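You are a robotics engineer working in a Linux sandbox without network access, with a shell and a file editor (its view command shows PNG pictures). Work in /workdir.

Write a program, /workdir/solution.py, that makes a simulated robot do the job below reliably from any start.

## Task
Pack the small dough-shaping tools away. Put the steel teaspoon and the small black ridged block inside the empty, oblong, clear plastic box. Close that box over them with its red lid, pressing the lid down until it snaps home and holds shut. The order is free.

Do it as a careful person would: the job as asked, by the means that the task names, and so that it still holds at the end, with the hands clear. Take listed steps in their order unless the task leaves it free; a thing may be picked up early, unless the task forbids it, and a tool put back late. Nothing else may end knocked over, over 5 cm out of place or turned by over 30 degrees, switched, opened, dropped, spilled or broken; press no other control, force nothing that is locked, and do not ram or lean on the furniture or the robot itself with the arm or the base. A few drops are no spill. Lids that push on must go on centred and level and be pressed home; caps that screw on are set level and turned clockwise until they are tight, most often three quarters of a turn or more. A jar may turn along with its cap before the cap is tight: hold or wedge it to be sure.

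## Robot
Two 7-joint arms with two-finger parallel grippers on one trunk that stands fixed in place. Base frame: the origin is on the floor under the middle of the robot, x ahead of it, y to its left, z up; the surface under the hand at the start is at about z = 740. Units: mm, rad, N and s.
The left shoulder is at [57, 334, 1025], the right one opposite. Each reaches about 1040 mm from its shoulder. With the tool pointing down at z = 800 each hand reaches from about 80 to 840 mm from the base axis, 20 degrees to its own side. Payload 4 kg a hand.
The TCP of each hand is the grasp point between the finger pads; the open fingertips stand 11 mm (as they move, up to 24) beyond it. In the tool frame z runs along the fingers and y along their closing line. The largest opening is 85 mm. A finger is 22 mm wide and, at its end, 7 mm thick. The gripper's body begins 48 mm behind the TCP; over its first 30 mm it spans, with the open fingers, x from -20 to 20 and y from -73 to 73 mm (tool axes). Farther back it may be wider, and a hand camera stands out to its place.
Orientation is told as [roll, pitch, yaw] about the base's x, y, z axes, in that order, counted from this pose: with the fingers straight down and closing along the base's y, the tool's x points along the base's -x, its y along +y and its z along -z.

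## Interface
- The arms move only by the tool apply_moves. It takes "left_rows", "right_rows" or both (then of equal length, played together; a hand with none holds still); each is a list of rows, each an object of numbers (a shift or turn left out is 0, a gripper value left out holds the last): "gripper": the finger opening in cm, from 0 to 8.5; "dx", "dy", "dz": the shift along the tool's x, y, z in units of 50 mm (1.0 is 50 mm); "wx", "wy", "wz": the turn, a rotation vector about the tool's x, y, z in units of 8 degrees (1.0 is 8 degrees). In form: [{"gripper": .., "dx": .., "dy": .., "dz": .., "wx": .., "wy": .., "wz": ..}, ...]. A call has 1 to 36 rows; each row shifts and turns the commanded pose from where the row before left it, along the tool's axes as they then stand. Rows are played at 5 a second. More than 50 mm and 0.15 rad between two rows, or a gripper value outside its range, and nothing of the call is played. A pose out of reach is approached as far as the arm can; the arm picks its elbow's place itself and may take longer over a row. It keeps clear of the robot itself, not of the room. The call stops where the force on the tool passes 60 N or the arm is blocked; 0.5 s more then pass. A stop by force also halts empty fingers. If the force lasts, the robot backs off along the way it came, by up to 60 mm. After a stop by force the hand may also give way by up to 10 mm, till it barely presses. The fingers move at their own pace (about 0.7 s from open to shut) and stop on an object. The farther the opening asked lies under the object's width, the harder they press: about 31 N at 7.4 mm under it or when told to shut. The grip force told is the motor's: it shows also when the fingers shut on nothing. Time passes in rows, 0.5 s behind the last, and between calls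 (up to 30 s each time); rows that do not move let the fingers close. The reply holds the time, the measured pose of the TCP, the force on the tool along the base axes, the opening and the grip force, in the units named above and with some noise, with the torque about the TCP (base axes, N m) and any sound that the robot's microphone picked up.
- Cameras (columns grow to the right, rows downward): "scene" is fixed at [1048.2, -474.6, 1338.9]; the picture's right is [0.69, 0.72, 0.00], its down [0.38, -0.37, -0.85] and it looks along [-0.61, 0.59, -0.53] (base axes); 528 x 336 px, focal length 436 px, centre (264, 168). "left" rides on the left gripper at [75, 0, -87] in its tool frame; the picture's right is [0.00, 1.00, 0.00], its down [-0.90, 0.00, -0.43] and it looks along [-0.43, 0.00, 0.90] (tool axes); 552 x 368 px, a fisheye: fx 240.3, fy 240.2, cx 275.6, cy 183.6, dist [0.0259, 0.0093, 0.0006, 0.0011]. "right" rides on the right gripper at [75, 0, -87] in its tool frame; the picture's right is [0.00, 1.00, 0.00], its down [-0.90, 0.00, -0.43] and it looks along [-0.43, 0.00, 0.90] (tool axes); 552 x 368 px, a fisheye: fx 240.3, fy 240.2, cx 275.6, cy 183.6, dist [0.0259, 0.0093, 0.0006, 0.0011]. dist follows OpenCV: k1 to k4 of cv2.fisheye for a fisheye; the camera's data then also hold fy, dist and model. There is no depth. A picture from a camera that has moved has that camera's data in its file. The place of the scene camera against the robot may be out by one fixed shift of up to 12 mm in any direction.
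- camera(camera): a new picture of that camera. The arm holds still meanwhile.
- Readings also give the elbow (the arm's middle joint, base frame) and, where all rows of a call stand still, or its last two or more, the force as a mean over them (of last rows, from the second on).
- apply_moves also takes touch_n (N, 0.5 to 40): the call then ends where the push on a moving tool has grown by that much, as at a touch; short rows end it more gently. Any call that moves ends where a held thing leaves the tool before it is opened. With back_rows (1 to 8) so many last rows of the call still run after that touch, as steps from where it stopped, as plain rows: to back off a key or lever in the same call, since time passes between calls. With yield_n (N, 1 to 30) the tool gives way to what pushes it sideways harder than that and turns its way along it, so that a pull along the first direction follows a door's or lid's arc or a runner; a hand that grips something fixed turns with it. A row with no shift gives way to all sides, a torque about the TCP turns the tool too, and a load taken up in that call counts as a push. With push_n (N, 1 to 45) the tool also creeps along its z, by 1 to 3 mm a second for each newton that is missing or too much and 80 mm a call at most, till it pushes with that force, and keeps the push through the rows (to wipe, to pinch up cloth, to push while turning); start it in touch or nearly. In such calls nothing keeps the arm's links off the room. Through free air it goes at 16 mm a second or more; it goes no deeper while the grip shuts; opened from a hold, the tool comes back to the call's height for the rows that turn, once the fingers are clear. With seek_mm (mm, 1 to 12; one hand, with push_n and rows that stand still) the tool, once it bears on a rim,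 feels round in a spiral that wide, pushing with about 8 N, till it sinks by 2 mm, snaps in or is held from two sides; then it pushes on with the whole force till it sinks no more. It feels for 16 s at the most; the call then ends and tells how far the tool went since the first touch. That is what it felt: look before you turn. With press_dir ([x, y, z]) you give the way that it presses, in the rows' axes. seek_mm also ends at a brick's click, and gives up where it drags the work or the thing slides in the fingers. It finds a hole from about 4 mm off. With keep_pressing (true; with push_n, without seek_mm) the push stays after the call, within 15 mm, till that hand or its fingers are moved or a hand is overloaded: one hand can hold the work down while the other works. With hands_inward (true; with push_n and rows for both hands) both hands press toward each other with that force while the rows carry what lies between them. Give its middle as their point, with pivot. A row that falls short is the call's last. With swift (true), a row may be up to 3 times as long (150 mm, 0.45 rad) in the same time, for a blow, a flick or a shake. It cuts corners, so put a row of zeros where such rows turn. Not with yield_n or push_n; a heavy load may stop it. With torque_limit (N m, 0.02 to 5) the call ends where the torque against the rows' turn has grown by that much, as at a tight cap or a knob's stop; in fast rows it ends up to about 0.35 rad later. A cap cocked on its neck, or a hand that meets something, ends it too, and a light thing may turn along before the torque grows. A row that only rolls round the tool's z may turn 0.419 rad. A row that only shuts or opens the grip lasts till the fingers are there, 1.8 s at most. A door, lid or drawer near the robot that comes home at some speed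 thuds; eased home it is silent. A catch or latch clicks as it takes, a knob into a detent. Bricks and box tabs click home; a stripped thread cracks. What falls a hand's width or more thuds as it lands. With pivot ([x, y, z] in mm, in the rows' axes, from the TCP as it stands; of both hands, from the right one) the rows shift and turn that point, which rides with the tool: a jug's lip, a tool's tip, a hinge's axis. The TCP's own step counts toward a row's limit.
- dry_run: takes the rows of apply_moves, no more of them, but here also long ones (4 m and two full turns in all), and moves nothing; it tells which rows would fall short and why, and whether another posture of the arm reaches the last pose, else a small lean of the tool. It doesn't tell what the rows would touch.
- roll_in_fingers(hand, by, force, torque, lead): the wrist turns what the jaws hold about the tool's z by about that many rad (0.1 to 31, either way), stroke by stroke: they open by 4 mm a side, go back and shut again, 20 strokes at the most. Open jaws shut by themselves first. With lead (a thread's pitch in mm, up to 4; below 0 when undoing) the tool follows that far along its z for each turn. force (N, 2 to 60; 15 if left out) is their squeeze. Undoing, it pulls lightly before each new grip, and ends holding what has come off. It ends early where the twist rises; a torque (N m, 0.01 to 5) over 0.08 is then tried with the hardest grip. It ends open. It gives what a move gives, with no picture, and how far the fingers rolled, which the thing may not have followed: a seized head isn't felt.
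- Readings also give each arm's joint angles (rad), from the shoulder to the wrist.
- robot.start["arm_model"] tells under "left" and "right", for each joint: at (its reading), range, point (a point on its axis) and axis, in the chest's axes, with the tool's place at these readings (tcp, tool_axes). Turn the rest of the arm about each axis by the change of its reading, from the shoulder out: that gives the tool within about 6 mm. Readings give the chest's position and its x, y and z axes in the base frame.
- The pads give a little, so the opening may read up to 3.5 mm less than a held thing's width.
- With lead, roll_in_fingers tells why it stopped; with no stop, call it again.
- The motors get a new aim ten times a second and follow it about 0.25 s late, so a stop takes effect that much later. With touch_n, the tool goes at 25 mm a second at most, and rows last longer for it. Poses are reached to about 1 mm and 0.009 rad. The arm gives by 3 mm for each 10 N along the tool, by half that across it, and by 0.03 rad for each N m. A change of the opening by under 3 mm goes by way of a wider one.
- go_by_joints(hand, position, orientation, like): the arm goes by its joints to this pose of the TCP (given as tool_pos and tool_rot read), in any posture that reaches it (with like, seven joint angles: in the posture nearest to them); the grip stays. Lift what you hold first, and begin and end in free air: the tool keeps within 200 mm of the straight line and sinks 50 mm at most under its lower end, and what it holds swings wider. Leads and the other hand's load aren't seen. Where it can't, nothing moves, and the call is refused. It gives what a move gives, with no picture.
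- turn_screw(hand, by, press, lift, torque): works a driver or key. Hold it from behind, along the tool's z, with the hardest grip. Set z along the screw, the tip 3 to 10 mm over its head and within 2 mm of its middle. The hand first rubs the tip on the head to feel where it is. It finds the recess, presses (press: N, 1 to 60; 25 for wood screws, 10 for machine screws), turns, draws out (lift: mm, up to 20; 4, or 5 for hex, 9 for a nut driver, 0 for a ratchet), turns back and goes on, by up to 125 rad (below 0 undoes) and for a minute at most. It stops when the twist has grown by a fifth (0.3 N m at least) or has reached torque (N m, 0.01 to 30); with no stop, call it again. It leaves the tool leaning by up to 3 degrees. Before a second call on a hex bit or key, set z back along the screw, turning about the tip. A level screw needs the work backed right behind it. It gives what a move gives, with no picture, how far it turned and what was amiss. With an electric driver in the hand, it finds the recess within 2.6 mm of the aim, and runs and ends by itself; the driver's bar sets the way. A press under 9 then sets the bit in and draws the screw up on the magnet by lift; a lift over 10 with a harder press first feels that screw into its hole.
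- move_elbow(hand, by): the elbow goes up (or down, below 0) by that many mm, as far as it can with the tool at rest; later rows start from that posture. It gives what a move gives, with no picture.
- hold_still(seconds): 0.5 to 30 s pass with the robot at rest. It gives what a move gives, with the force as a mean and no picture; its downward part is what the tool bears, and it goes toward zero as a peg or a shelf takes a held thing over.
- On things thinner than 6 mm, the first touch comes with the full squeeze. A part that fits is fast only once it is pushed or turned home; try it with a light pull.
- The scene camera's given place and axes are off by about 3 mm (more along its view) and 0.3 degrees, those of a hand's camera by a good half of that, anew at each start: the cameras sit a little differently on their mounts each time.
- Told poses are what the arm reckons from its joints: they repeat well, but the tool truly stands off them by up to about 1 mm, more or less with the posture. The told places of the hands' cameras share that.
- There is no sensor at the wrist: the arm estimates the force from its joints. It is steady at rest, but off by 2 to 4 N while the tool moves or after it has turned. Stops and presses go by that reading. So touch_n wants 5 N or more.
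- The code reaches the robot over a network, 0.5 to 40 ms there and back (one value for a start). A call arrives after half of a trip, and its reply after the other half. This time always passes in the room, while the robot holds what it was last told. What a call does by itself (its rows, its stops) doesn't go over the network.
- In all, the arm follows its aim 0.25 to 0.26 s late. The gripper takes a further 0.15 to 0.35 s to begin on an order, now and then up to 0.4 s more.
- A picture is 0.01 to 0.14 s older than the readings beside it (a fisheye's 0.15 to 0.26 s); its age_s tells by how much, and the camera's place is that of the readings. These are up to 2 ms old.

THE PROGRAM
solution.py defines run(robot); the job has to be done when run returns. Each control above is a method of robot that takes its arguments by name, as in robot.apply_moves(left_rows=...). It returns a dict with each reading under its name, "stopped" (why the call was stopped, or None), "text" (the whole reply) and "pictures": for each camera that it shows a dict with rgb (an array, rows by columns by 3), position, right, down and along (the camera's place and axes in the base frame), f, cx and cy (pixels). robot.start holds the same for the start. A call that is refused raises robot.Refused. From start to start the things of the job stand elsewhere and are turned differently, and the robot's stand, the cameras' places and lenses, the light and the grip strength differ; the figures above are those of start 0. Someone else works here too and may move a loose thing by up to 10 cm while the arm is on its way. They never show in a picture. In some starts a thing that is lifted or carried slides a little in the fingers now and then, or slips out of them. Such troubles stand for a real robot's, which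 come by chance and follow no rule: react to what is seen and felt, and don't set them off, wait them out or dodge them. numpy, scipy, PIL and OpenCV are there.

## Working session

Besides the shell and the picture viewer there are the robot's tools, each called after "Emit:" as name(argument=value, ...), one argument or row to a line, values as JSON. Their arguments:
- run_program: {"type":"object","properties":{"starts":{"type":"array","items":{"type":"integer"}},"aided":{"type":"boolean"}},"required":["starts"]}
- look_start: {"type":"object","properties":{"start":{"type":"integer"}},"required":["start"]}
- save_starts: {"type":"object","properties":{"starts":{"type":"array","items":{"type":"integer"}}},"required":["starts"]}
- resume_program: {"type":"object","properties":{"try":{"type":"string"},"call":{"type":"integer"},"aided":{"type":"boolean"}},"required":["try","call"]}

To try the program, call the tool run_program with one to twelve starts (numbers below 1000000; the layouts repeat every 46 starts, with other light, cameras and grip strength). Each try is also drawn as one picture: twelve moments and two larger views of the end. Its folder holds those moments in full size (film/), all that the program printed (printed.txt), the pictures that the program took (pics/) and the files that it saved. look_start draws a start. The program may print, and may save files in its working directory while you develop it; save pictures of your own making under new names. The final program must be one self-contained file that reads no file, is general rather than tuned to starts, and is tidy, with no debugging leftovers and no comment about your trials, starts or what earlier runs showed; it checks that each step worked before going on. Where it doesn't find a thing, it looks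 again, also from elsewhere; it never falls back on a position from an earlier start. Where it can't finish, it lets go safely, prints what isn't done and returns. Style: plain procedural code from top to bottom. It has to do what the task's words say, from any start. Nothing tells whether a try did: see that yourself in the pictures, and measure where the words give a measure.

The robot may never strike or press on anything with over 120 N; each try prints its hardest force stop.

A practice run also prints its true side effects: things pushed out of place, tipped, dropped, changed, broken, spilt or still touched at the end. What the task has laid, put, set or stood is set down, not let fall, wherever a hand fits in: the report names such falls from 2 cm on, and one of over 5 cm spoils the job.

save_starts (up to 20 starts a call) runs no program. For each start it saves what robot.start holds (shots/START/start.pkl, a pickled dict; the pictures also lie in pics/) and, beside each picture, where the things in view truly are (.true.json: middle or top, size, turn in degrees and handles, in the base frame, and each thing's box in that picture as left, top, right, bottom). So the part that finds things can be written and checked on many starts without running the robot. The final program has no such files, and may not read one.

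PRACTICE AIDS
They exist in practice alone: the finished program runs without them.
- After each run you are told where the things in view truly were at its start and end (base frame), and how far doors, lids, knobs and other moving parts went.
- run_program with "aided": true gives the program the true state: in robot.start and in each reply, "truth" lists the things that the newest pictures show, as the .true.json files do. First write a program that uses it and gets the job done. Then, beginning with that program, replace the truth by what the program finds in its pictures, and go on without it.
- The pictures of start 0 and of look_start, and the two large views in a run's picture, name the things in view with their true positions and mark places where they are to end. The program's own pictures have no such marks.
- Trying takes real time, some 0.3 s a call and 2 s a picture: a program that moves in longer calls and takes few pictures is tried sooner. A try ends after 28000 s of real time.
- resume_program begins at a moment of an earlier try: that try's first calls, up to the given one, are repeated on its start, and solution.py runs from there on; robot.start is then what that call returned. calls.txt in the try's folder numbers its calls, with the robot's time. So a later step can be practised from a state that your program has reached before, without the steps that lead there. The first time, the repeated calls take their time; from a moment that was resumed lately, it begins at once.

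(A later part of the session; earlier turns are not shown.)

```bash
cd /workdir && cat parts/d_vision.py parts/e_look.py
```

```text
# ---------------------------------------------------------------- pictures

def project(picture, points):
    """Pixels (column, row) of base-frame points in a fisheye picture."""
    offset = points - picture["position"]
    x, y, z = (offset @ np.array(picture[axis]) for axis in ("right", "down", "along"))
    radius = np.hypot(x, y) + 1e-9
    angle = np.arctan2(radius, z)
    scale = angle * np.polyval([*picture["dist"][::-1], 1.0], angle ** 2) / radius
    return np.stack([picture["cx"] + picture["f"] * x * scale,
                     picture["cy"] + picture["fy"] * y * scale], -1).astype(np.float32)


def cover(picture, blocks, pose):
    """Strike out the pixels on which blocks, given in the frame of a pose, fall."""
    for low, high in blocks:
        pixels = project(picture, pose[0] + block_points(low, high, 10) @ pose[1].T)
        hull = cv2.convexHull(pixels.astype(np.int32))
        cv2.fillConvexPoly(picture["clear"], hull, 0)
        cv2.polylines(picture["clear"], [hull], True, 0, 8)


def prepare(hand, picture, pose, opening):
    """Add to a hand's picture its table colours and its clear part: in the lens circle, off the gripper."""
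    picture = dict(picture, position=pose[0] + pose[1] @ CAMERA_AT,
                   clear=np.zeros(picture["rgb"].shape[:2], np.uint8))
    cv2.circle(picture["clear"], (int(picture["cx"]), int(picture["cy"])), int(1.09 * picture["f"]), 1, -1)
    cover(picture, gripper_blocks(opening)[:-1], pose)
    picture["wood"], picture["mat"] = table_colours(hand, picture)
    return picture


def colours_at(picture, points):
    """The log colours at a grid of points, and where they are valid."""
    pixels = project(picture, points)
    colours = cv2.remap(np.log(picture["rgb"].astype(np.float32) + 4), pixels, None, cv2.INTER_LINEAR)
    return colours, cv2.remap(picture["clear"], pixels, None, cv2.INTER_NEAREST) > 0


def area_round(pose, reach):
    return [(middle - reach, middle + reach) for middle in pose[0][:2]]


def plan_view(picture, height, area=AREA, cell=2.0):
    """The picture laid flat at a height. Rows run along x."""
    x, y = np.meshgrid(np.arange(*area[0], cell), np.arange(*area[1], cell), indexing="ij")
    return colours_at(picture, np.stack([x, y, np.full_like(x, height)], -1))


def table_colours(hand, picture):
    """The log colour of the bare wood, and how much lighter the white mat is.

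    A camera's exposure varies but its tint does not, so the wood is known by its tint in the first, wide view.
    """
    colours, valid = plan_view(picture, TABLE, cell=4.0)
    samples = cv2.blur(colours, (3, 3))[30:-20][valid[30:-20]]
    red, light, blue = samples.T
    tints = samples - light[:, None]
    if hand not in state["tint"]:
        state["tint"][hand] = np.median(tints[(red - blue > 0.1) & (red - light < 0.5) & (light < np.log(150))], axis=0)
    unlike = np.linalg.norm(tints - state["tint"][hand], axis=1)
    brown = unlike < unlike.min() + 0.1
    wood = np.median(light[brown]) + np.median(tints[brown], axis=0)
    white = (light > wood[1] + 0.8) & (red - blue < 0.25)
    return wood, np.percentile(light[white], 60) - wood[1] if white.sum() > 300 else 1.1


def ramp(values, low, high):
    return np.clip((values - low) / (high - low), 0, 1).astype(np.float32)


def disc(diameter, cell):
    return cv2.getStructuringElement(cv2.MORPH_ELLIPSE, (2 * int(diameter / cell / 2) + 1,) * 2)


def redness(colours):
    """For colours divided by the wood's: about 0 on wood, grey and white, and about 1 on the lid, even in glare."""
    return (colours @ [1.0, -1.6, 0.6]).astype(np.float32)


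def layers(picture, height, area=AREA, cell=2.0):
    """Plan views, each from 0 to 1, of what the picture shows at a height."""
    colours, valid = plan_view(picture, height, area, cell)
    red, light, blue = np.moveaxis(colours - picture["wood"], -1, 0).astype(np.float32)
    grey = ramp(cv2.GaussianBlur(blue - red, None, 1.2 / cell), 0.08, 0.25)
    reds = ramp(redness(np.exp(colours - picture["wood"])), 0.2, 0.4)
    wood = (1 - grey) * ramp(cv2.GaussianBlur(red - light, None, 1.2 / cell), 0.22, 0.1) * ramp(light, 0.8, 0.5)
    level = np.maximum(cv2.morphologyEx(light, cv2.MORPH_CLOSE, disc(30, cell)), picture["mat"] - 0.12)
    mat = grey * ramp(light - level, -0.3, -0.08)
    white = cv2.morphologyEx(cv2.morphologyEx(mat, cv2.MORPH_OPEN, disc(10, cell)), cv2.MORPH_CLOSE, disc(16, cell))
    white = cv2.dilate(white, disc(8, cell))
    border = white * cv2.dilate(wood, disc(8, cell))
    thing = np.clip(1 - wood - mat * white - border, 0, 1)
    ridge = cv2.morphologyEx(cv2.GaussianBlur(light, None, 1.0 / cell), cv2.MORPH_TOPHAT, disc(12, cell))
    pale = ramp(light - picture["mat"], -0.35, -0.2)
    greenness = cv2.GaussianBlur(2 * light - red - blue, None, 6 / cell)
    olive, green = ramp(greenness, 0.02, 0.06), ramp(greenness, 0.05, 0.09)
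    found = dict(seen=np.ones_like(light), red=reds, thing=thing, pale=pale,
                 steel=np.minimum(thing, grey) * (1 - reds) * (1 - green), wood=wood * (1 - olive),
                 grey=grey * (1 - olive), rim=(1 - pale) * grey * ramp(ridge, 0.02, 0.1))
    found = {name: (layer * valid).astype(np.float32) for name, layer in found.items()}
    return dict(found, corner=np.array([area[0][0], area[1][0]]), cell=cell)


# ---------------------------------------------------------------- finding things

def outline(length, width, radius, count=48):
    """Points evenly spread round a rounded oblong, and its outward normals there."""
    angles = np.concatenate([np.linspace(q, q + 1, 12) for q in range(4)] + [[4]]) * np.pi / 2
    normals = np.c_[np.cos(angles), np.sin(angles)]
    corners = np.r_[np.repeat([[1, 1], [-1, 1], [-1, -1], [1, -1]], 12, axis=0), [[1, 1]]]
    points = corners * [length / 2 - radius, width / 2 - radius] + radius * normals
    along = np.r_[0, np.cumsum(np.linalg.norm(np.diff(points, axis=0), axis=1))]
    even = (np.arange(count) + 0.5) * along[-1] / count
    return [np.c_[np.interp(even, along, v[:, 0]), np.interp(even, along, v[:, 1])] for v in (points, normals)]


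def lattice(length, width, columns, rows, middle=0.0):
    return np.array(list(itertools.product(np.linspace(-length / 2, length / 2, columns) + middle,
                                           np.linspace(-width / 2, width / 2, rows))))


def under(view, layer, places, points):
    """A layer's values under a shape's points, for each place (x, y, yaw) of that shape."""
    x, y, yaw = np.asarray(places, np.float32).T[:, :, None]
    u, v = points.astype(np.float32).T
    rows = (x - view["corner"][0] + u * np.cos(yaw) - v * np.sin(yaw)) / view["cell"]
    columns = (y - view["corner"][1] + u * np.sin(yaw) + v * np.cos(yaw)) / view["cell"]
    return cv2.remap(view[layer], columns.astype(np.float32), rows.astype(np.float32), cv2.INTER_LINEAR)


def likeness(kind, view, places):
    """How well a kind of thing fits each place: about 1 at best."""
    def at(layer, points):
        return under(view, layer, places, points)

    def mean(layer, points):
        return at(layer, points).mean(1)

    def crowded(layer, points):
        return mean(layer, points) + 1 - mean("seen", points)

    def overrun(*ends):
        return np.max([mean("thing", lattice(8, 6, 2, 3, end)) for end in ends], axis=0)

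    if kind == "block":
        flat = mean("steel", lattice(52, 20, 7, 3)) - 1.5 * crowded("thing", outline(74, 42, 8, 24)[0])
        on_its_side = mean("steel", lattice(58, 9, 7, 2)) ** 2 - crowded("thing", outline(80, 32, 8, 24)[0])
        return np.maximum(flat, 0.97 * on_its_side - 0.3 * overrun(-44, 44))
    if kind == "spoon":
        bowl = mean("steel", outline(34, 18, 9, 10)[0] + [48, 0])
        handle = np.minimum(mean("steel", lattice(30, 0, 5, 1, -48)), mean("steel", lattice(35, 0, 5, 1, -3)))
        around = np.r_[lattice(85, 26, 6, 2, -30), lattice(75, 44, 4, 2, -30), lattice(24, 44, 3, 2, 48)]
        return (0.7 * np.sqrt(bowl * np.minimum(1, 1.6 * handle)) + 0.3 * handle * bowl
                - 1.5 * crowded("thing", around) - 0.3 * overrun(-82, 86))
    if kind == "lid":
        return (mean("red", outline(160, 88, 18, 32)[0]) * mean("red", lattice(110, 40, 4, 2))
                - crowded("red", outline(182, 110, 28, 32)[0]))
    # The clear box shows as a grey patch with a light rim over the wood, and hardly at all over the mat.
    rim, normals = outline(158, 86, 21, 40)
    inside = lattice(130, 60, 5, 3)
    ring = at("rim", rim) * at("grey", rim - 7 * normals)
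    framed = (ring * at("wood", rim + 7 * normals)).mean(1)
    return ((ring.mean(1) + framed) / (0.6 + 1.4 * np.maximum(mean("seen", rim) - mean("pale", rim), 0.3))
            * (1 - mean("seen", inside) + mean("grey", inside)) ** 2
            * ramp(framed, 0.0, 0.2) * ramp(mean("seen", rim), 0.3, 0.75))


def blank_the_known(view, picture, height):
    """Take the floor, the box and the lid out of a plan view, so that a tool right beside them shows."""
    cells = np.moveaxis(np.indices(view["seen"].shape), 0, -1) * view["cell"] + view["corner"]
    points = np.dstack([cells, np.full(view["seen"].shape, height)])
    sights = (picture["position"] - points) / (picture["position"][2] - height)
    unknown = points[..., 0] > near_edge() + 4
    for kind in {"box", "lid"} & set(state["things"]):
        for level in np.linspace(0, TOP[kind] - height, 4):
            taper = 0.14 * (RIM - height - level) if kind == "box" else 0.0
            unknown &= gap(kind, state["things"][kind], points + sights * level) > 4 - taper
    view["thing"] *= unknown
    view["steel"] *= unknown


def search(kind, picture, area, height):
    """The best likeness of a thing in a picture, and its place (x, y, yaw)."""
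    layer, core, least, full_turn = {"block": ("steel", 10, 0.7, np.pi), "spoon": ("steel", 3, 0.3, 2 * np.pi),
                                     "lid": ("red", 50, 0.7, np.pi), "box": ("grey", 70, 0.65, np.pi)}[kind]
    view = layers(picture, height, area)
    if kind in TOOLS and state["things"]:
        blank_the_known(view, picture, height)
    share, seen = (cv2.blur(view[name], (1 + core // 2,) * 2) for name in (layer, "seen"))
    likely = share > least * np.maximum(seen, 0.4)
    spots = (np.argwhere(likely[::2, ::2]) * 2 * view["cell"] + view["corner"])[:30000]
    if not len(spots):
        return 0.0, None
    yaws = np.arange(0, full_turn, np.radians(5))
    scores = np.array([likeness(kind, view, np.c_[spots, np.full(len(spots), yaw)]) for yaw in yaws])
    best_yaws, best_spots = np.unravel_index(np.argsort(-scores, axis=None)[:12], scores.shape)
    steps = np.array(list(itertools.product(range(-3, 4), repeat=3))) * [1, 1, 0.02]
    places = np.concatenate([place + steps for place in np.c_[spots[best_spots], yaws[best_yaws]]])
    best = places[np.argmax(likeness(kind, view, places))]
    scores = likeness(kind, view, best + steps)
    weights = np.exp((scores - scores.max()) / 0.02)
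    return float(scores.max()), best + weights @ steps / weights.sum()


def fit_edges(kind, picture, pose):
    """Move the pose of the lid or the box till its outline lies on the picture's edges.

    Returns the pose and the share of the outline that was found there.
    """
    top, bottom, contrast, tilt_cost = {"lid": (5.0, -8.5, 0.08, 10.0), "box": (0.0, -2.0, 0.04, 1e4)}[kind]
    points, normals = (np.c_[v, np.zeros(96)] for v in outline(*SHAPE[kind], 96))
    colours = (picture["rgb"] + 4.0) / np.exp(picture["wood"])
    signal = redness(colours) if kind == "lid" else colours[..., 1].astype(np.float32)
    costs = np.array([0.1, 0.1, 0.1 if kind == "lid" else 1.0, tilt_cost, tilt_cost, 1.0])
    centre, axes = pose
    for span in (9, 9, 5, 3, 3):
        eye = (picture["position"] - centre) @ axes
        facing = np.sum((eye - points) * normals, axis=1)
        edge = points + np.outer(np.where(facing > 0, bottom, top), UP)
        across = normals - np.outer(facing / (eye[2] - edge[:, 2]), UP)
        levers = np.c_[across, np.cross(edge, across)]
        offsets = np.arange(-span - 1, span + 1.1, 0.25)
        pixels = project(picture, centre + (edge[:, None] + offsets[:, None] * normals[:, None]) @ axes.T)
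        profiles = cv2.remap(signal, pixels, None, cv2.INTER_CUBIC)
        slopes = -4 * ndimage.gaussian_filter1d(profiles, 3, axis=1, order=1)[:, 4:-4]
        found = offsets[4:-4][slopes.argmax(1)]
        good = cv2.remap(picture["clear"], pixels, None, cv2.INTER_NEAREST).all(1) & (slopes.max(1) > contrast)
        if good.sum() < 20:
            return pose, 0.0
        step = optimize.least_squares(lambda s: np.r_[levers[good] @ s - found[good], s * costs],
                                      np.zeros(6), loss="cauchy", f_scale=span / 6, x_scale="jac").x
        centre, axes = centre + axes @ step[:3], axes @ turn(step[3:])
    return (centre, axes), float(np.mean(good * np.exp(-(levers @ step - found) ** 2)))


def locate(kind, picture, area=AREA):
    """The likeness and the pose of a thing in a picture; the pose is None where it isn't seen."""
    heights = [HEIGHT[kind]] + ([RIM] if kind == "lid" else [])
    above = 4.0 if kind == "lid" else 0.0
    score, place, height = max((search(kind, picture, area, h + above) + (h,) for h in heights),
                               key=lambda found: found[0])
    if score < LEAST_LIKENESS[kind]:
        return score, None
    pose = np.r_[place[:2], height], turn(UP * place[2])
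    if kind in ("lid", "box"):
        pose, share = fit_edges(kind, picture, pose)
        if share < 0.25:
            return score, None
    if kind == "box":
        pose = np.r_[pose[0][:2], RIM], turn(UP * yaw_of(pose))
    if kind == "lid":
        # The lid's x runs from the tab to the far end; on the table the tab props its own end up.
        height = height if pose[1][2, 2] > 0.965 else HEIGHT[kind]
        lying = height < RIM or "lid" not in state["things"]
        if pose[1][:, 0] @ (UP if lying else -state["things"]["lid"][1][:, 0]) > 0:
            pose = pose[0], pose[1] @ turn(UP * np.pi)
        pose = np.r_[pose[0][:2], height], turn(UP * yaw_of(pose)) @ turn([0, 0.055 * (height < RIM), 0])
    return score, pose


def shows_in_box(kind, picture):
    """Does a tool stand out anywhere on the floor of the box?

    The spoon's bowl is streaked. The block has a sharp outline, and is darker or bluer than the floor.
    """
    box = state["things"]["box"]
    colours, valid = plan_view(picture, FLOOR + 12, area_round(box, 130), 1.0)
    red, light, blue = np.moveaxis(cv2.GaussianBlur(colours, None, 0.7), -1, 0)
    if kind == "block":
        spots, yaws = lattice(80, 44, 21, 12), np.arange(0, np.pi, 0.13)
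        inside, around = lattice(52, 20, 9, 4), outline(72, 40, 8, 32)[0]
    else:
        spots, yaws = lattice(24, 40, 9, 11), np.add.outer([0, np.pi], np.linspace(-0.3, 0.3, 7)).ravel()
        inside, around = lattice(32, 18, 7, 4, 48), outline(58, 42, 20, 32)[0] + [48, 0]
    places = [[*centre, yaw_of(box) + yaw] for centre in box[0][:2] + spots @ box[1][:2, :2].T for yaw in yaws]

    def level(signal, points, percent):
        view = dict(signal=(signal * valid).astype(np.float32), corner=box[0][:2] - 130, cell=1.0)
        return np.percentile(under(view, "signal", places, points), percent, axis=1)

    def contrast(signal):
        return np.maximum(0, level(signal, inside, 25) - level(signal, around, 55))

    if kind == "spoon":
        streaks = cv2.dilate(cv2.morphologyEx(light, cv2.MORPH_BLACKHAT, disc(7, 1.0)), disc(9, 1.0))
        return contrast(streaks).max() > 0.07
    tint = cv2.GaussianBlur(blue - red - 0.15 * np.minimum(light, np.median(light[70:190, 70:190])), None, 2)
    edges = cv2.morphologyEx(cv2.morphologyEx(light, cv2.MORPH_OPEN, disc(6, 1.0)), cv2.MORPH_GRADIENT, disc(6, 1.0))
    sharpness = level(edges, outline(*SHAPE["block"], 40)[0], 12)
    return np.max(sharpness + 0.4 * contrast(-light) + 1.5 * contrast(tint)) > 0.11


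def rim_band():
    """Rings of points just inside the box's rim, the outermost first."""
    centre, axes = state["things"]["box"]
    points, normals = outline(*SHAPE["box"], 220)
    return centre + (points - np.arange(5, 17)[:, None, None] * normals) @ axes[:, :2].T


def rim_breaks(picture):
    """All round the box: how plainly something lies across the even band inside its rim."""
    colours, valid = colours_at(picture, rim_band())
    odd = colours - ndimage.median_filter(colours, (1, 45, 1), mode="wrap")
    odd = (np.abs(odd.mean(-1)) + 2 * np.abs(odd[..., 0] - odd[..., 2])) * valid
    across = ndimage.maximum_filter1d(odd, 5, mode="wrap").min(0)
    return ndimage.maximum_filter1d(across, 5, mode="wrap")


# ---------------------------------------------------------------- looking

def snapshot(hand):
    picture = state["robot"].camera(camera=hand)["pictures"][hand]
    return prepare(hand, picture, measured(hand), float(reading(hand, "grip_width")))


def look(hand):
    """A new picture from a hand. What it shows of the bare table goes into the chart."""
    picture = snapshot(hand)
    if state["held"]:
        cover(picture, BULK[state["held"]["kind"]], compose(measured(hand), state["held"]["in hand"]))
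    view = layers(picture, TABLE)
    chart = state.setdefault("chart", dict(corner=view["corner"], cell=view["cell"], bare=0.0, wood=0.0, seen=0.0))
    chart["bare"] = np.maximum(chart["bare"], cv2.medianBlur(view["seen"] - view["thing"], 5))
    chart["wood"] = chart["wood"] + view["wood"]
    chart["seen"] = chart["seen"] + view["seen"]
    return picture


def near_edge():
    """The x at which the table begins."""
    chart = state["chart"]
    share = chart["wood"][:, 100:-100].sum(1) / (chart["seen"][:, 100:-100].sum(1) + 50)
    return chart["corner"][0] + chart["cell"] * np.argmax(share > 0.7 * share.max())


def survey(kinds, area=AREA):
    """Look over the whole table for these things, and again from elsewhere while one is missing."""
    best = {}
    for lanes, height in (({"right": -170, "left": 300}, 1000), ({"left": 450, "right": -20}, 940),
                          ({"right": -300, "left": 130}, 940)):
        for hand, y in lanes.items():
            for x, lean in ((600, 0.0), (720, 0.17), (820, 0.42)):
                travel(hand, within_reach(hand, (np.array([x, y, height], float), tool_axes(0.0, lean))))
                set_opening(hand, OPEN)
                picture = look(hand)
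                for kind in kinds:
                    score, pose = locate(kind, picture, area)
                    if pose is not None:
                        score -= 0.0003 * np.linalg.norm((pose[0] - picture["position"])[:2])
                        best[kind] = max(best.get(kind, (-1, None)), (score, pose), key=lambda found: found[0])
        state["things"].update({kind: found[1] for kind, found in best.items()})
        if len(best) == len(kinds):
            return
    raise Setback("can't find the " + " or the ".join(kind for kind in kinds if kind not in best))


def spot(kind, picture):
    """The thing's pose in a picture, near where it was last seen; None if it isn't there."""
    before = state["things"][kind]
    pose = locate(kind, picture, area_round(before, 220))[1]
    if pose is not None and kind in ("block", "box") and pose[1][:, 0] @ before[1][:, 0] < 0:
        return pose[0], pose[1] @ turn(UP * np.pi)
    return pose


def look_closely(hand, kind, azimuth=None):
    """Note where a thing is now. Returns the picture if a close view showed it about where it was thought to be."""
    before = state["things"][kind]
    towards = bearing(hand, before[0])
    roll = 0.0 if azimuth is None else wrap(azimuth - towards)
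    sight = (-0.35, 0.0, 1.0) if kind in TOOLS else (-0.2, 0.0, 1.0)
    for distance, spin in ((210, roll), (210, roll - np.copysign(0.7, roll)), (300, 0.0)):
        pose = view_pose(hand, before[0], distance, towards + spin, sight)
        if pose is not None:
            travel(hand, pose)
            set_opening(hand, OPEN)
            picture = look(hand)
            found = spot(kind, picture)
            if found is not None:
                state["things"][kind] = found
                return picture if distance == 210 and apart(before, found) < 35 else None
    raise Setback(f"the {kind} is out of sight")


def measure(hand, kind):
    """Place the lid or the box finely: two opposite views cancel the camera's own offset."""
    towards = bearing(hand, state["things"][kind][0])
    side = np.copysign(np.pi / 2, wrist_roll(hand, state["aim"][hand]))
    views = []
    for azimuth in (towards + side, towards - side):
        if not look_closely(hand, kind, azimuth):
            raise Setback(f"the {kind} is not where it was")
        views.append(state["things"][kind])
    (centre, axes), (other_centre, other_axes) = views
    spin = Rotation.from_matrix(axes.T @ other_axes).as_rotvec()
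    if np.linalg.norm(centre - other_centre) > 12 or np.linalg.norm(spin) > 0.08:
        raise Setback(f"the two views of the {kind} disagree")
    state["things"][kind] = (centre + other_centre) / 2, axes @ turn(spin / 2)


def lid_in_hand(hand):
    """The held lid's pose in the tool frame, as the hand's camera sees it."""
    picture, tool = snapshot(hand), measured(hand)
    fits = [fit_edges("lid", picture, compose(tool, compose((np.zeros(3), turn([0, -droop, 0])), LID_IN_HAND)))
            for droop in (0.0, 0.15, 0.3)]
    pose, share = max(fits, key=lambda fit: fit[1])
    if share < 0.3:
        raise Setback("the lid sits askew in the hand")
    return compose(inverse(tool), pose)
```

```bash
cd /workdir && cat parts/f_plan.py
```

```text
# ---------------------------------------------------------------- planning

def footprint(kind, pose, margin=0.0):
    length, width, radius = SHAPE[kind]
    points = outline(length + 2 * margin, width + 2 * margin, radius + margin, 40)[0]
    return pose[0] + points @ turn(UP * yaw_of(pose))[:, :2].T


def gap(kind, pose, points):
    """How far points lie outside a thing's footprint (below 0: inside it)."""
    length, width, radius = SHAPE[kind]
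    local = np.abs((points - pose[0]) @ turn(UP * yaw_of(pose))[:, :2]) - [length / 2 - radius, width / 2 - radius]
    return np.linalg.norm(np.maximum(local, 0), axis=-1) + np.minimum(local.max(-1), 0) - radius


def collides(pose, opening, things, margin=3.0):
    """Would the gripper touch one of these things? It may reach into the box."""
    points = pose[0] + gripper_points(opening) @ pose[1].T
    for kind, place in things.items():
        top = RIM + 12 if kind == "lid" and lid_leans() else place[0][2] + TOP[kind] - HEIGHT[kind]
        low = points[points[:, 2] < top + margin]
        distance = gap(kind, place, low)
        if kind == "box":
            distance = np.maximum(distance, -distance - 4 - 0.14 * (RIM - low[:, 2]))
        if np.any(distance < margin):
            return True
    return False


def lid_is_on():
    return state["things"]["lid"][0][2] > RIM - 15


def lid_leans():
    """Has the lid come to lean against the box?"""
    things = state["things"]
    return not lid_is_on() and gap("box", things["box"], footprint("lid", things["lid"])).min() < -8


def others(kind):
    """The things that stand apart from this one."""
    together = {kind, "box"} if kind == "lid" and lid_is_on() else {kind}
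    return {name: pose for name, pose in state["things"].items() if name not in together}


def distance_from(hand, pose):
    return np.hypot(*(pose[0] - shoulder(hand))[:2])


def nearest_hand(kind):
    return min(HANDS, key=lambda hand: distance_from(hand, state["things"][kind]))


def pinch_pose(kind, pose, pitch, flip, ground):
    """The fingers on the block's ends or across the spoon's handle, their tips just above the ground."""
    azimuth = yaw_of(pose) + np.pi * flip + (np.pi / 2 if kind == "block" else 0.0)
    axes = tool_axes(azimuth, pitch, azimuth)
    tips = np.r_[pose[0][:2], ground + 1.5 + 11 * abs(np.sin(pitch))]
    return tips - tip_length(GRIP[kind][1]) * axes[:, 2], axes


def taking_pose(hand, kind, pitch, flip):
    pose = pinch_pose(kind, state["things"][kind], pitch, flip, TABLE)
    return pose if reachable(hand, pose) and not collides(pose, GRIP[kind][0], others(kind)) else None


def laying_pose(hand, kind, pitch, flip):
    """The most upright pose that lays a tool in the box, or None."""
    box = state["things"]["box"]
    ground = FLOOR + (13 if state["packed"] or kind == "spoon" else 0)
    if kind == "block":
        leans, shifts = (0.0, 0.09, 0.17, 0.25), [(0, 0, 0), (0, 8, 0), (0, -8, 0), (12, 0, 0), (-12, 0, 0)]
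    else:
        leans, shifts = (0.0, 0.09, 0.17), [(0, 0, 1), (0, 0, 4), (0, 0, 7)]
    position, axes = pinch_pose(kind, box, pitch, flip, ground)
    tips = position + tip_length(GRIP[kind][1]) * axes[:, 2]
    for lean, shift in itertools.product(leans, shifts):
        swing = turn(np.cross(heading(bearing(hand, box[0])), UP) * lean)
        pose = tips + swing @ (position - tips) + box[1] @ shift + UP * 20 * lean, swing @ axes
        if reachable(hand, raised(pose, RIM + 5 - ground)) and not collides(pose, GRIP[kind][2], {"box": box}):
            return pose
    return None


def packing_plan(kind):
    """The easiest (hand, pitch, flip on the table, flip in the box) to pack a thing, or None."""
    plans = []
    for hand, pitch, flip, box_flip in itertools.product(HANDS, PITCHES, (0, 1), (0, 1)):
        poses = taking_pose(hand, kind, pitch, flip), laying_pose(hand, kind, pitch, box_flip)
        if None not in poses:
            level = pinch_pose(kind, state["things"]["box"], pitch, box_flip, FLOOR)
            lean = Rotation.from_matrix(level[1].T @ poses[1][1]).magnitude()
            cost = abs(pitch) + 2 * lean + 0.05 * sum(abs(wrist_roll(hand, pose)) for pose in poses)
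            plans.append((cost, hand, pitch, flip, box_flip))
    return min(plans)[1:] if plans else None


def tab_pose(lid, distance):
    """The hand square to the lid, at that distance from its middle on the tab's side."""
    return compose(lid, (np.array([-distance, 0, 10]), LID_IN_HAND[1]))


def can_take_lid(hand, lid, spare=0.0):
    poses = [tab_pose(lid, 87), tab_pose(lid, 106)]
    return (all(reachable(hand, raised(pose, 20), spare) for pose in poses)
            and not any(collides(pose, GRIP["lid"][0], others("lid"), 3 + spare) for pose in poses))


def hook_poses(direction, in_hand=LID_IN_HAND):
    """The lid goes down nose up before the box, hooks its near end and swings level over it."""
    hook = np.array([-82, 0, -8.5])
    stages = [(-22, 25, 22), (-22, -4, 22)] + [(2 + 4 * s, -4 - 2.5 * s, 22 * (1 - s)) for s in np.linspace(0, 1, 11)]
    poses = []
    for ahead, height, tilt in stages:
        axes = turn(UP * direction) @ turn([0, -np.radians(tilt), 0])
        middle = state["things"]["box"][0] + heading(direction) * (ahead - 81) + UP * height - axes @ hook
        poses.append(compose((middle, axes), inverse(in_hand)))
    return poses


def hook_direction(hand):
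    """The way along the box in which this hand can put the lid on, or None."""
    box = state["things"]["box"]
    direction = yaw_of(box) + np.pi * (np.cos(yaw_of(box) - bearing(hand, box[0])) < 0)
    return direction if reachable(hand, hook_poses(direction)[-1]) else None


def side_views(hand, direction):
    """Poses from which the camera sees the box past the held lid, with the lid over the table; the handiest first."""
    poses = [view_pose(hand, state["things"]["box"][0], 235, direction + spin, (-0.25, side, 1))
             for spin in np.radians([0, 30, -30, 60, -60, 90, -90]) for side in (1.0, -1.0)]
    poses = [pose for pose in poses if pose and pose[1][2, 2] < -0.97 and on_table(
        footprint("lid", compose(pose, LID_IN_HAND), 30.0)).all()]
    return sorted(poses, key=lambda pose: np.linalg.norm(pose[0] - state["aim"][hand][0])
                  + 200 * abs(wrap(swing_and_azimuth(pose[1])[1] - direction)))


def hands_for(kind):
    """The hands that can bring a thing into or onto the box where it stands."""
    if kind == "lid":
        return [hand for hand in HANDS if hook_direction(hand) is not None]
    return [hand for hand in HANDS
            if any(laying_pose(hand, kind, pitch, flip) for pitch in PITCHES for flip in (0, 1))]


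def on_table(points, overhang=0.0):
    return (points[..., 0] > near_edge() - overhang) & (points[..., 1] > -420) & (points[..., 1] < 600)


def seen_bare(points):
    chart = state["chart"]
    cells = np.moveaxis((points[..., :2] - chart["corner"]) / chart["cell"], -1, 0)
    return ndimage.map_coordinates(chart["bare"], cells, order=1) > 0.3


def has_room(kind, shifts):
    """For each shift of a thing: would it lie on bare table there, clear of the others?"""
    edge = footprint(kind, state["things"][kind], 6.0)
    points = edge + shifts[..., None, :]
    overhang = -15.0 if kind in TOOLS else 12.0
    room = on_table(points, overhang).sum(-1) >= on_table(edge, overhang).sum()
    for name, pose in others(kind).items():
        room &= gap(name, pose, points).min(-1) > min(8.0, gap(name, pose, edge).min() - 0.5)
    taken = on_table(points, -10.0) & ~seen_bare(points)
    for name, pose in state["things"].items():
        taken &= gap(name, pose, points) > 25
    return room & (taken.sum(-1) <= 2)


def free_place(hand):
    """The pose nearest the box in which this hand can lay the spoon down, whichever end it holds; or None."""
    offsets = sorted(lattice(600, 600, 31, 31), key=np.linalg.norm)
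    for offset, yaw in itertools.product(offsets, np.arange(4) * np.pi / 2):
        place = state["things"]["box"][0] + [*offset, 0], turn(UP * yaw)
        points = place[0] + lattice(270, 50, 28, 3) @ place[1][:, :2].T
        pose = pinch_pose("spoon", place, 0.0, 0, TABLE)
        if (reachable(hand, raised(pose, 80)) and on_table(points).all() and seen_bare(points).mean() > 0.95
                and all(gap(name, other, points).min() > 50 for name, other in others("spoon").items())):
            return pose
    return None


def rim_plan(crossing, deep):
    """The most upright (hand, pose, opening) to pinch the spoon over the rim or, deep, just inside it; or None."""
    centre, axes = state["things"]["box"]
    inward = centre + axes[:, 0] * np.clip((crossing - centre) @ axes[:, 0], -35, 35) - crossing
    yaw = np.arctan2(inward[1], inward[0])
    insets, ground, opening = ((14, 20, 26), RIM - 19, 36.0) if deep else ((0,), RIM, 70.0)
    for inset, pitch, hand, flip in itertools.product(insets, PITCHES, HANDS, (0, 1)):
        pose = pinch_pose("spoon", (crossing + inset * heading(yaw), turn(UP * yaw)), pitch, flip, ground)
        if (reachable(hand, raised(pose, 30)) and not collides(pose, opening, others("spoon"), 1.0)
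                and free_place(hand) is not None):
            return hand, pose, opening
    return None


def pressing_plan(kind, shift):
    """The most upright (hand, pose, opening) to press on a thing and slide it that far, or None.

    A block that has not followed the fingertips, as with its ridges down, is raked from behind instead.
    """
    centre, axes = state["things"][kind]
    trailing = -shift / max(np.linalg.norm(shift), 1.0)
    point, opening = {"block": (centre + 6 * UP, 0.0), "spoon": (centre + 46 * axes[:, 0] - 4 * UP, 0.0),
                      "lid": (centre + 5.5 * UP + 18 * trailing * lid_is_on(), 40.0 * shift.any())}[kind]
    if kind in state["to rake"]:
        point, opening = centre - 7 * UP + trailing * (np.abs(trailing @ axes) @ [30, 14, 0] + 14), 20.0
    tips = block_points((-11, -opening / 2 - 8, tip_length(opening)), (11, opening / 2 + 8, tip_length(opening)), 99)
    steps = np.linspace(0, 1, 2 + int(np.linalg.norm(shift) / 25))
    for lean, hand, aside in itertools.product(np.radians(np.arange(0, 65, 4)), HANDS, (0, 0.4, -0.4)):
        towards = bearing(hand, point) + aside
        tool = tool_axes(towards, lean, towards)
        corners = tips @ tool.T
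        position = point - corners[corners[:, 2] < corners[:, 2].min() + 1].mean(0)
        if (all(reachable(hand, (position + shift * s + UP * 30, tool)) for s in (0, 1))
                and not any(collides((position + shift * s, tool), opening, others(kind)) for s in steps)):
            return hand, (position, tool), opening
    return None


def carrying_plan(shift):
    """The most upright (hand, pose) to pinch a wall of the box and carry it that far, or None."""
    spots = [(x, y, 0.0) for x in (0, 35, -35) for y in (41, -41)]
    spots += [(x, y, np.pi / 2) for y in (0, 12, -12) for x in (77, -77)]
    walls = [compose(state["things"]["box"], (np.array([x, y, 0]), turn(UP * yaw))) for x, y, yaw in spots]
    for pitch, sign, wall, hand, flip in itertools.product(np.arange(0, 1.2, 0.16), (1, -1), walls, HANDS, (0, 1)):
        pose = pinch_pose("box", wall, sign * pitch, flip, RIM - min(26, 35 - 15 * pitch))
        if (all(reachable(hand, (pose[0] + shift * s + UP * 30, pose[1])) for s in (0, 1))
                and not collides(pose, GRIP["box"][0], state["things"], 1.0)):
            return hand, pose
    return None


def shortest_shift(kind, suits, detour):
    """The shortest straight shift of a thing to a place that suits, or None.

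    With `detour` it may instead be the first leg of a way round what lies between.
    """
    centre, axes = state["things"][kind]
    plan = carrying_plan if kind == "box" else functools.partial(pressing_plan, kind)
    if suits((centre, axes)) or not plan(np.zeros(3)):
        return None
    shifts = np.stack(np.meshgrid(np.arange(-405, 151, 15), np.arange(-450, 451, 15), 0.0, indexing="ij"), -1)[:, :, 0]
    lengths = np.linalg.norm(shifts, axis=-1)
    room = has_room(kind, shifts)
    way_left = np.full(room.shape, np.inf)
    way_left[room] = [0.0 if suits((centre + shift, axes)) else np.inf for shift in shifts[room]]
    for _ in range(80 * detour):
        way_left = np.where(room, np.minimum(way_left, ndimage.minimum_filter(way_left, 3) + 1), np.inf)
    nearer = way_left < way_left[lengths == 0]
    for shift in shifts[nearer][np.argsort((40 * way_left + lengths)[nearer])]:
        if has_room(kind, np.outer(np.linspace(0, 1, 30), shift)).all() and plan(shift):
            return shift
    return None


def suits_taking(kind, hands, pose):
    """Could one of these hands take the thing if it lay there?"""
    if kind == "lid":
        return any(can_take_lid(hand, pose, 10.0) for hand in hands)
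    return (any(distance_from(hand, pose) < 690 for hand in hands)
            and all(gap(name, place, pose[0]) > 85 for name, place in others(kind).items()))


def suits_box(kind, hand, distance, clearance, box):
    """Would the box stand that near to the hand there, and that clear of the thing?"""
    return distance_from(hand, box) < distance and all(
        gap("box", box, footprint(name, pose)).min() > (clearance if name == kind else 30)
        for name, pose in others("box").items())


def rearranging_plan(kinds):
    """The (thing, shift) that best brings one of these things and the box into one hand's reach."""
    wishes = [(kind, functools.partial(suits_taking, kind, hands_for(kind))) for kind in kinds
              if not (kind == "lid" and lid_leans())]
    for (distance, clearance), kind in itertools.product(((705, 100), (705, 50), (735, 30)), kinds):
        wishes.append(("box", functools.partial(suits_box, kind, nearest_hand(kind), distance, clearance)))
    for hand, kind in itertools.product(HANDS, kinds):
        if not hands_for(kind):
            wishes.append(("box", functools.partial(suits_box, kind, hand, 705, 30)))
    for detour, (kind, suits) in itertools.product((False, True), wishes):
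        shift = shortest_shift(kind, suits, detour)
        if shift is not None:
            return kind, shift
    raise Setback("no hand can bring the " + " or the ".join(kinds) + " to the box")
```

```bash
cd /workdir && cat parts/g_task.py
```

```text
# ---------------------------------------------------------------- handling

def touch(kind, shift):
    """Set the fingertips on a thing. Returns the hand, and its pose there."""
    plan = pressing_plan(kind, shift)
    if plan is None:
        raise Setback(f"no hand gets at the {kind}")
    hand, pose, opening = plan
    travel(hand, within_reach(hand, raised(pose, max(40.0, 845 - pose[0][2]))))
    set_opening(hand, opening)
    height = touch_down(hand, pose, 20, 10)
    if height is None or not -9 < height < 18:
        raise Setback(f"the fingertips missed the {kind}")
    return hand, raised(pose, height)


def slide(kind, shift):
    """Press on a thing with the fingertips and slide it over the table. Returns the hand."""
    hand, pose = touch(kind, shift)
    pressed = raised(pose, 4 if kind in state["to rake"] else -4)
    move(hand, [pressed], step=4.0)
    move(hand, [(pressed[0] + shift, pressed[1])], step=8.0)
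    rise(hand)
    return hand


def grip(hand, kind, home):
    """Shut the fingers on a thing. After a setback it is set down again, with the hand at `home`."""
    set_opening(hand, 0.0)
    in_hand = compose(inverse(state["aim"][hand]), state["things"][kind])
    state["held"] = {"hand": hand, "kind": kind, "home": home, "in hand": in_hand}


def check_hold():
    hand, kind = state["held"]["hand"], state["held"]["kind"]
    width = float(reading(hand, "grip_width"))
    if not -4.5 < width - GRIP[kind][1] < 5 or reading(hand, "grasp_force") < 5:
        raise Setback(f"the {kind} is not in the grip, which reads {width:.1f} mm")


def take(hand, kind, pose):
    travel(hand, within_reach(hand, raised(pose, 80)), height=845.0)
    set_opening(hand, GRIP[kind][0])
    if (touch_down(hand, pose, 25) or 0) > 3:
        raise Setback(f"the fingers landed on the {kind}")
    grip(hand, kind, pose)
    check_hold()


def release():
    """Open the holding hand, and note where that leaves the thing."""
    held, state["held"] = state["held"], None
    hand, kind = held["hand"], held["kind"]
    place = compose(measured(hand), held["in hand"])
    state["things"][kind] = np.r_[place[0][:2], HEIGHT[kind]], turn(UP * yaw_of(place))
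    set_opening(hand, min(OPEN, max(GRIP[kind][2], float(reading(hand, "grip_width")) + 8)))


def let_go():
    """Set down what a hand holds, and raise the hands."""
    held = state["held"]
    if held:
        hand, home = held["hand"], held["home"]
        try:
            if reading(hand, "grip_width") > 0.5 and np.linalg.norm(state["aim"][hand][0] - home[0]) > 5:
                rise(hand)
                travel(hand, within_reach(hand, raised(home, 70)), step=25.0)
                touch_down(hand, home, 45)
        except Setback as setback:
            print(f"While setting the {held['kind']} down: {setback}")
        release()
    for hand in HANDS:
        if state["aim"][hand][0][2] < 840:
            rise(hand)


def carry_box(shift):
    """Pinch a wall of the box and carry it, just off the table. Returns the hand."""
    hand, pose = carrying_plan(shift)
    take(hand, "box", pose)
    end = pose[0] + shift, pose[1]
    move(hand, [raised(pose, 8), raised(end, 8), end], step=8.0)
    release()
    rise(hand)
    return hand


def shift_thing(kind, shift):
    """Carry the open box, or slide another thing, and look where it has got to."""
    before = state["things"][kind]
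    hand = carry_box(shift) if kind == "box" else slide(kind, shift)
    state["things"][kind] = before[0] + shift, before[1]
    with_box = kind == "box" or (kind == "lid" and lid_is_on())
    try:
        look_closely(hand, kind)
    finally:
        moved = (state["things"][kind][0] - before[0]) * [1, 1, 0]
        state["box shift"] += with_box * moved
        if kind == "block" and moved @ shift < 0.4 * shift @ shift:
            state["to rake"].add(kind)


def rearrange(kinds):
    """Shift one of these things, or the box, so that one hand reaches both."""
    kind = rearranging_plan(kinds)[0]
    if look_closely(nearest_hand(kind), kind):
        shift_thing(*rearranging_plan(kinds))


def lift_off_rim(crossing):
    """Pinch at the spoon where it crosses the box's rim and, if that catches it, lay it on the table."""
    plan = rim_plan(crossing, deep=state["rim tries"] % 2 == 1)
    state["rim tries"] += 1
    if plan is None:
        return
    hand, pose, opening = plan
    travel(hand, within_reach(hand, raised(pose, 60)))
    set_opening(hand, opening)
    touch_down(hand, pose, 30)
    home = free_place(hand)
    state["things"]["spoon"] = pose
    grip(hand, "spoon", home)
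    if reading(hand, "grip_width") > 0.5:
        travel(hand, within_reach(hand, raised(home, 160)), height=930.0, step=25.0)
        touch_down(hand, home, 80)
    release()


# ---------------------------------------------------------------- the job

def find_at_box(kind):
    """Look for a tool in the box, beside it and on its rim. True if it turns up; inside, it counts as packed."""
    things = state["things"]
    hand = min(state["busy"] or HANDS, key=lambda hand: distance_from(hand, things["box"]))
    inside, breaks = False, []
    for spin in (0.0, 1.2, -1.2, 0.0):
        picture = look_closely(hand, "box", bearing(hand, things["box"][0]) + spin)
        if picture is None:
            continue
        beside = spot(kind, picture)
        if beside is not None:
            things[kind] = beside
            return True
        inside = inside or shows_in_box(kind, picture)
        breaks.append(rim_breaks(picture))
        if inside and (kind == "block" or np.min(breaks, axis=0).max() < 0.15):
            break
    else:
        if kind == "spoon" and breaks and state["rim tries"] < 4:
            lasting = ndimage.uniform_filter1d(np.min(breaks, axis=0), 7, mode="wrap")
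            if lasting.max() > 0.09:
                lift_off_rim(rim_band()[0, lasting.argmax()])
                raise Setback("the spoon has caught on the rim")
    if inside:
        del things[kind]
        state["packed"].append(kind)
    return inside


def take_stock():
    """Find the things at first, and later whatever may have moved."""
    things = state["things"]
    unknown = [kind for kind in SHAPE if kind not in things and kind not in state["packed"]]
    if unknown:
        survey(unknown)
        return
    for kind in ("lid", "box", *TOOLS):
        if kind in state["packed"] or (kind == "box" and lid_is_on()):
            continue
        try:
            look_closely(nearest_hand(kind), kind)
        except Setback:
            by_the_box = kind in TOOLS and gap("box", things["box"], things[kind][0]) < 150
            if not (by_the_box and find_at_box(kind)):
                survey([kind], area_round(things[kind], 350))


def hover_over_box(hand, kind, pitch, flip):
    """Carry a tool over the box and look at the box again. Returns the pose that lays the tool in."""
    for back, height in ((25, 845), (40, 885), (55, 945), (40, 885)):
        pose = laying_pose(hand, kind, pitch, flip)
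        if pose is None:
            raise Setback("the box is out of reach")
        behind = pose[0] - back * heading(swing_and_azimuth(pose[1])[1])
        travel(hand, within_reach(hand, (np.r_[behind[:2], height], pose[1])), height=845.0, step=25.0)
        check_hold()
        before, found = state["things"]["box"], spot("box", look(hand))
        if found is not None:
            state["things"]["box"] = found
            pose = laying_pose(hand, kind, pitch, flip)
            if pose is not None and apart(before, found) < 12:
                return pose
    raise Setback("the box is not where it was")


def put_in(kind, hand, pitch, flip, box_flip):
    """Take a tool from the table and lay it in the box."""
    steady = look_closely(hand, kind, swing_and_azimuth(taking_pose(hand, kind, pitch, flip)[1])[1])
    pose = taking_pose(hand, kind, pitch, flip)
    if not steady or pose is None:
        return
    take(hand, kind, pose)
    rise(hand)
    pose = hover_over_box(hand, kind, pitch, box_flip)
    move(hand, [within_reach(hand, raised(pose, 840 - pose[0][2]))], step=15.0)
    height = touch_down(hand, pose, 825 - pose[0][2], 4)
    check_hold()
    if (height or 0) > 24:
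        raise Setback(f"the {kind} did not go down into the box")
    release()
    rise(hand)
    find_at_box(kind)
    if kind not in state["packed"]:
        raise Setback(f"the {kind} does not lie in the box")


def pack_tools():
    """One round at getting the tools into the box; True once both lie there."""
    left = [kind for kind in TOOLS if kind not in state["packed"]]
    for kind in left:
        plan = packing_plan(kind)
        if plan is not None:
            put_in(kind, *plan)
            return False
    if left:
        rearrange(sorted(left, key=lambda kind: state["things"][kind][0][0]))
    return not left


def take_lid(hand):
    """Square the lid by a push on its tab, then pinch the tab's side edges."""
    lid = state["things"]["lid"]
    travel(hand, within_reach(hand, raised(tab_pose(lid, 106), 80)), height=850.0)
    set_opening(hand, 40.0)
    if touch_down(hand, tab_pose(lid, 106), 25) is not None:
        raise Setback("the fingers met something beside the lid")
    move(hand, [tab_pose(lid, 91), tab_pose(lid, 93)], step=2.5)
    set_opening(hand, GRIP["lid"][0])
    pose = tab_pose(lid, 87.5)
    move(hand, [pose], step=2.0)
    state["things"]["lid"] = compose(pose, LID_IN_HAND)
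    state["snapped"] = False
    grip(hand, "lid", pose)
    check_hold()


def look_past_lid(hand, direction):
    """With the lid in the hand, make sure that the box still stands where it was measured."""
    views = side_views(hand, direction)[:2]
    for view in views:
        travel(hand, view, height=865.0, step=25.0)
        found = spot("box", look(hand))
        if found is not None and apart(found, state["things"]["box"]) < 14:
            return
    if views:
        raise Setback("the box is not where it was")


def lay_lid(hand):
    """Take the lid from the table and hook it onto the box."""
    things = state["things"]
    measure(hand, "box")
    measure(hand, "lid")
    direction = hook_direction(hand)
    if direction is None or not can_take_lid(hand, things["lid"]):
        return
    take_lid(hand)
    state["lid home"] = hand, state["held"]["home"]
    first_sight = lid_in_hand(hand)
    if apart(first_sight, LID_IN_HAND) > 8:
        raise Setback("the fingers hold the lid askew")
    move(hand, [raised(state["aim"][hand], 20)], step=5.0)
    look_past_lid(hand, direction)
    travel(hand, raised(hook_poses(direction)[0], 25), height=865.0, step=25.0)
    check_hold()
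    in_hand = compose(compose(lid_in_hand(hand), inverse(first_sight)), LID_IN_HAND)
    poses = hook_poses(direction, in_hand)
    move(hand, poses[:1], step=15.0)
    move(hand, poses[1:2], step=8.0)
    move(hand, poses[2:], step=3.0)
    check_hold()
    height = touch_down(hand, poses[-1], 0, 12)
    if height is None or height > 3:
        raise Setback("the lid does not sit on the box")
    release()
    pushed = 7 * heading(direction)  # the hook takes the box along a little
    state["box shift"] += pushed
    things["lid"] = things["box"][0] + pushed, turn(UP * direction)
    move(hand, [(poses[-1][0] - 12 * heading(direction), poses[-1][1])], step=4.0)
    rise(hand)


def press_lid():
    """Press on the middle of the lid, harder and harder. True if it snaps home."""
    hand, pose = touch("lid", np.zeros(3))
    for depth in (8, 14, 20, 26):
        follow(hand, [raised(pose, -depth)], step=3.0)
        if state["snapped"]:
            break
    rise(hand)
    return state["snapped"]


def take_lid_off():
    """Lift a lid that sits badly off the box, and lay it back on the table."""
    hand, home = state["lid home"]
    measure(hand, "lid")
    take_lid(hand)
    state["held"]["home"] = home
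    raise Setback("the lid did not snap")


def shut_box():
    """One round at shutting the box; True once the lid has snapped home."""
    if not lid_is_on():
        able = [hand for hand in hands_for("lid") if can_take_lid(hand, state["things"]["lid"])]
        if able and not lid_leans():
            lay_lid(able[-1])
        else:
            rearrange(["lid"])
    elif look_closely(nearest_hand("lid"), "lid") and lid_is_on():
        if press_lid():
            return True
        take_lid_off()
    return False


def return_box():
    """One round at sliding the shut box back to where it stood; True once it is there."""
    distance = np.linalg.norm(state["box shift"])
    if distance < 25:
        return True
    if look_closely(nearest_hand("lid"), "lid"):
        shift_thing("lid", -state["box shift"] * (1 - 10 / distance))
    return False


def persist(name, step):
    """Go through the rounds of a step, taking stock after each setback. True once the step is done."""
    setbacks = 0
    for _ in range(25):
        try:
            if state["unsure"]:
                take_stock()
                state["unsure"] = False
            if step():
                return True
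        except (Setback, state["robot"].Refused) as setback:
            print(f"While {name}: {setback}")
            let_go()
            state["unsure"] = True
            setbacks += 1
            if setbacks == 10:
                break
    return False


def put_hands_away():
    for hand in list(state["busy"]):
        rest(hand)
    return True


def run(robot):
    chest = np.array(robot.start["chest position"])
    state.update({"robot": robot, "reply": robot.start, "things": {}, "unsure": True, "tint": {},
                  "packed": [], "held": None, "snapped": False, "box shift": np.zeros(3),
                  "rim tries": 0, "to rake": set(),
                  "busy": set(HANDS), "opening": dict.fromkeys(HANDS, OPEN),
                  "shoulder": {hand: chest + robot.start["arm_model"][hand]["point"][1] for hand in HANDS}})
    state["aim"] = {hand: measured(hand) for hand in HANDS}
    to_do = {"putting the spoon and the block in the box": pack_tools,
             "shutting the box": shut_box,
             "sliding the box back": return_box}
    for name, step in list(to_do.items()):
        if not persist(name, step):
            print("Not done:", "; ".join(to_do))
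            break
        del to_do[name]
    state["unsure"] = False
    persist("drawing the hands back", put_hands_away)
```

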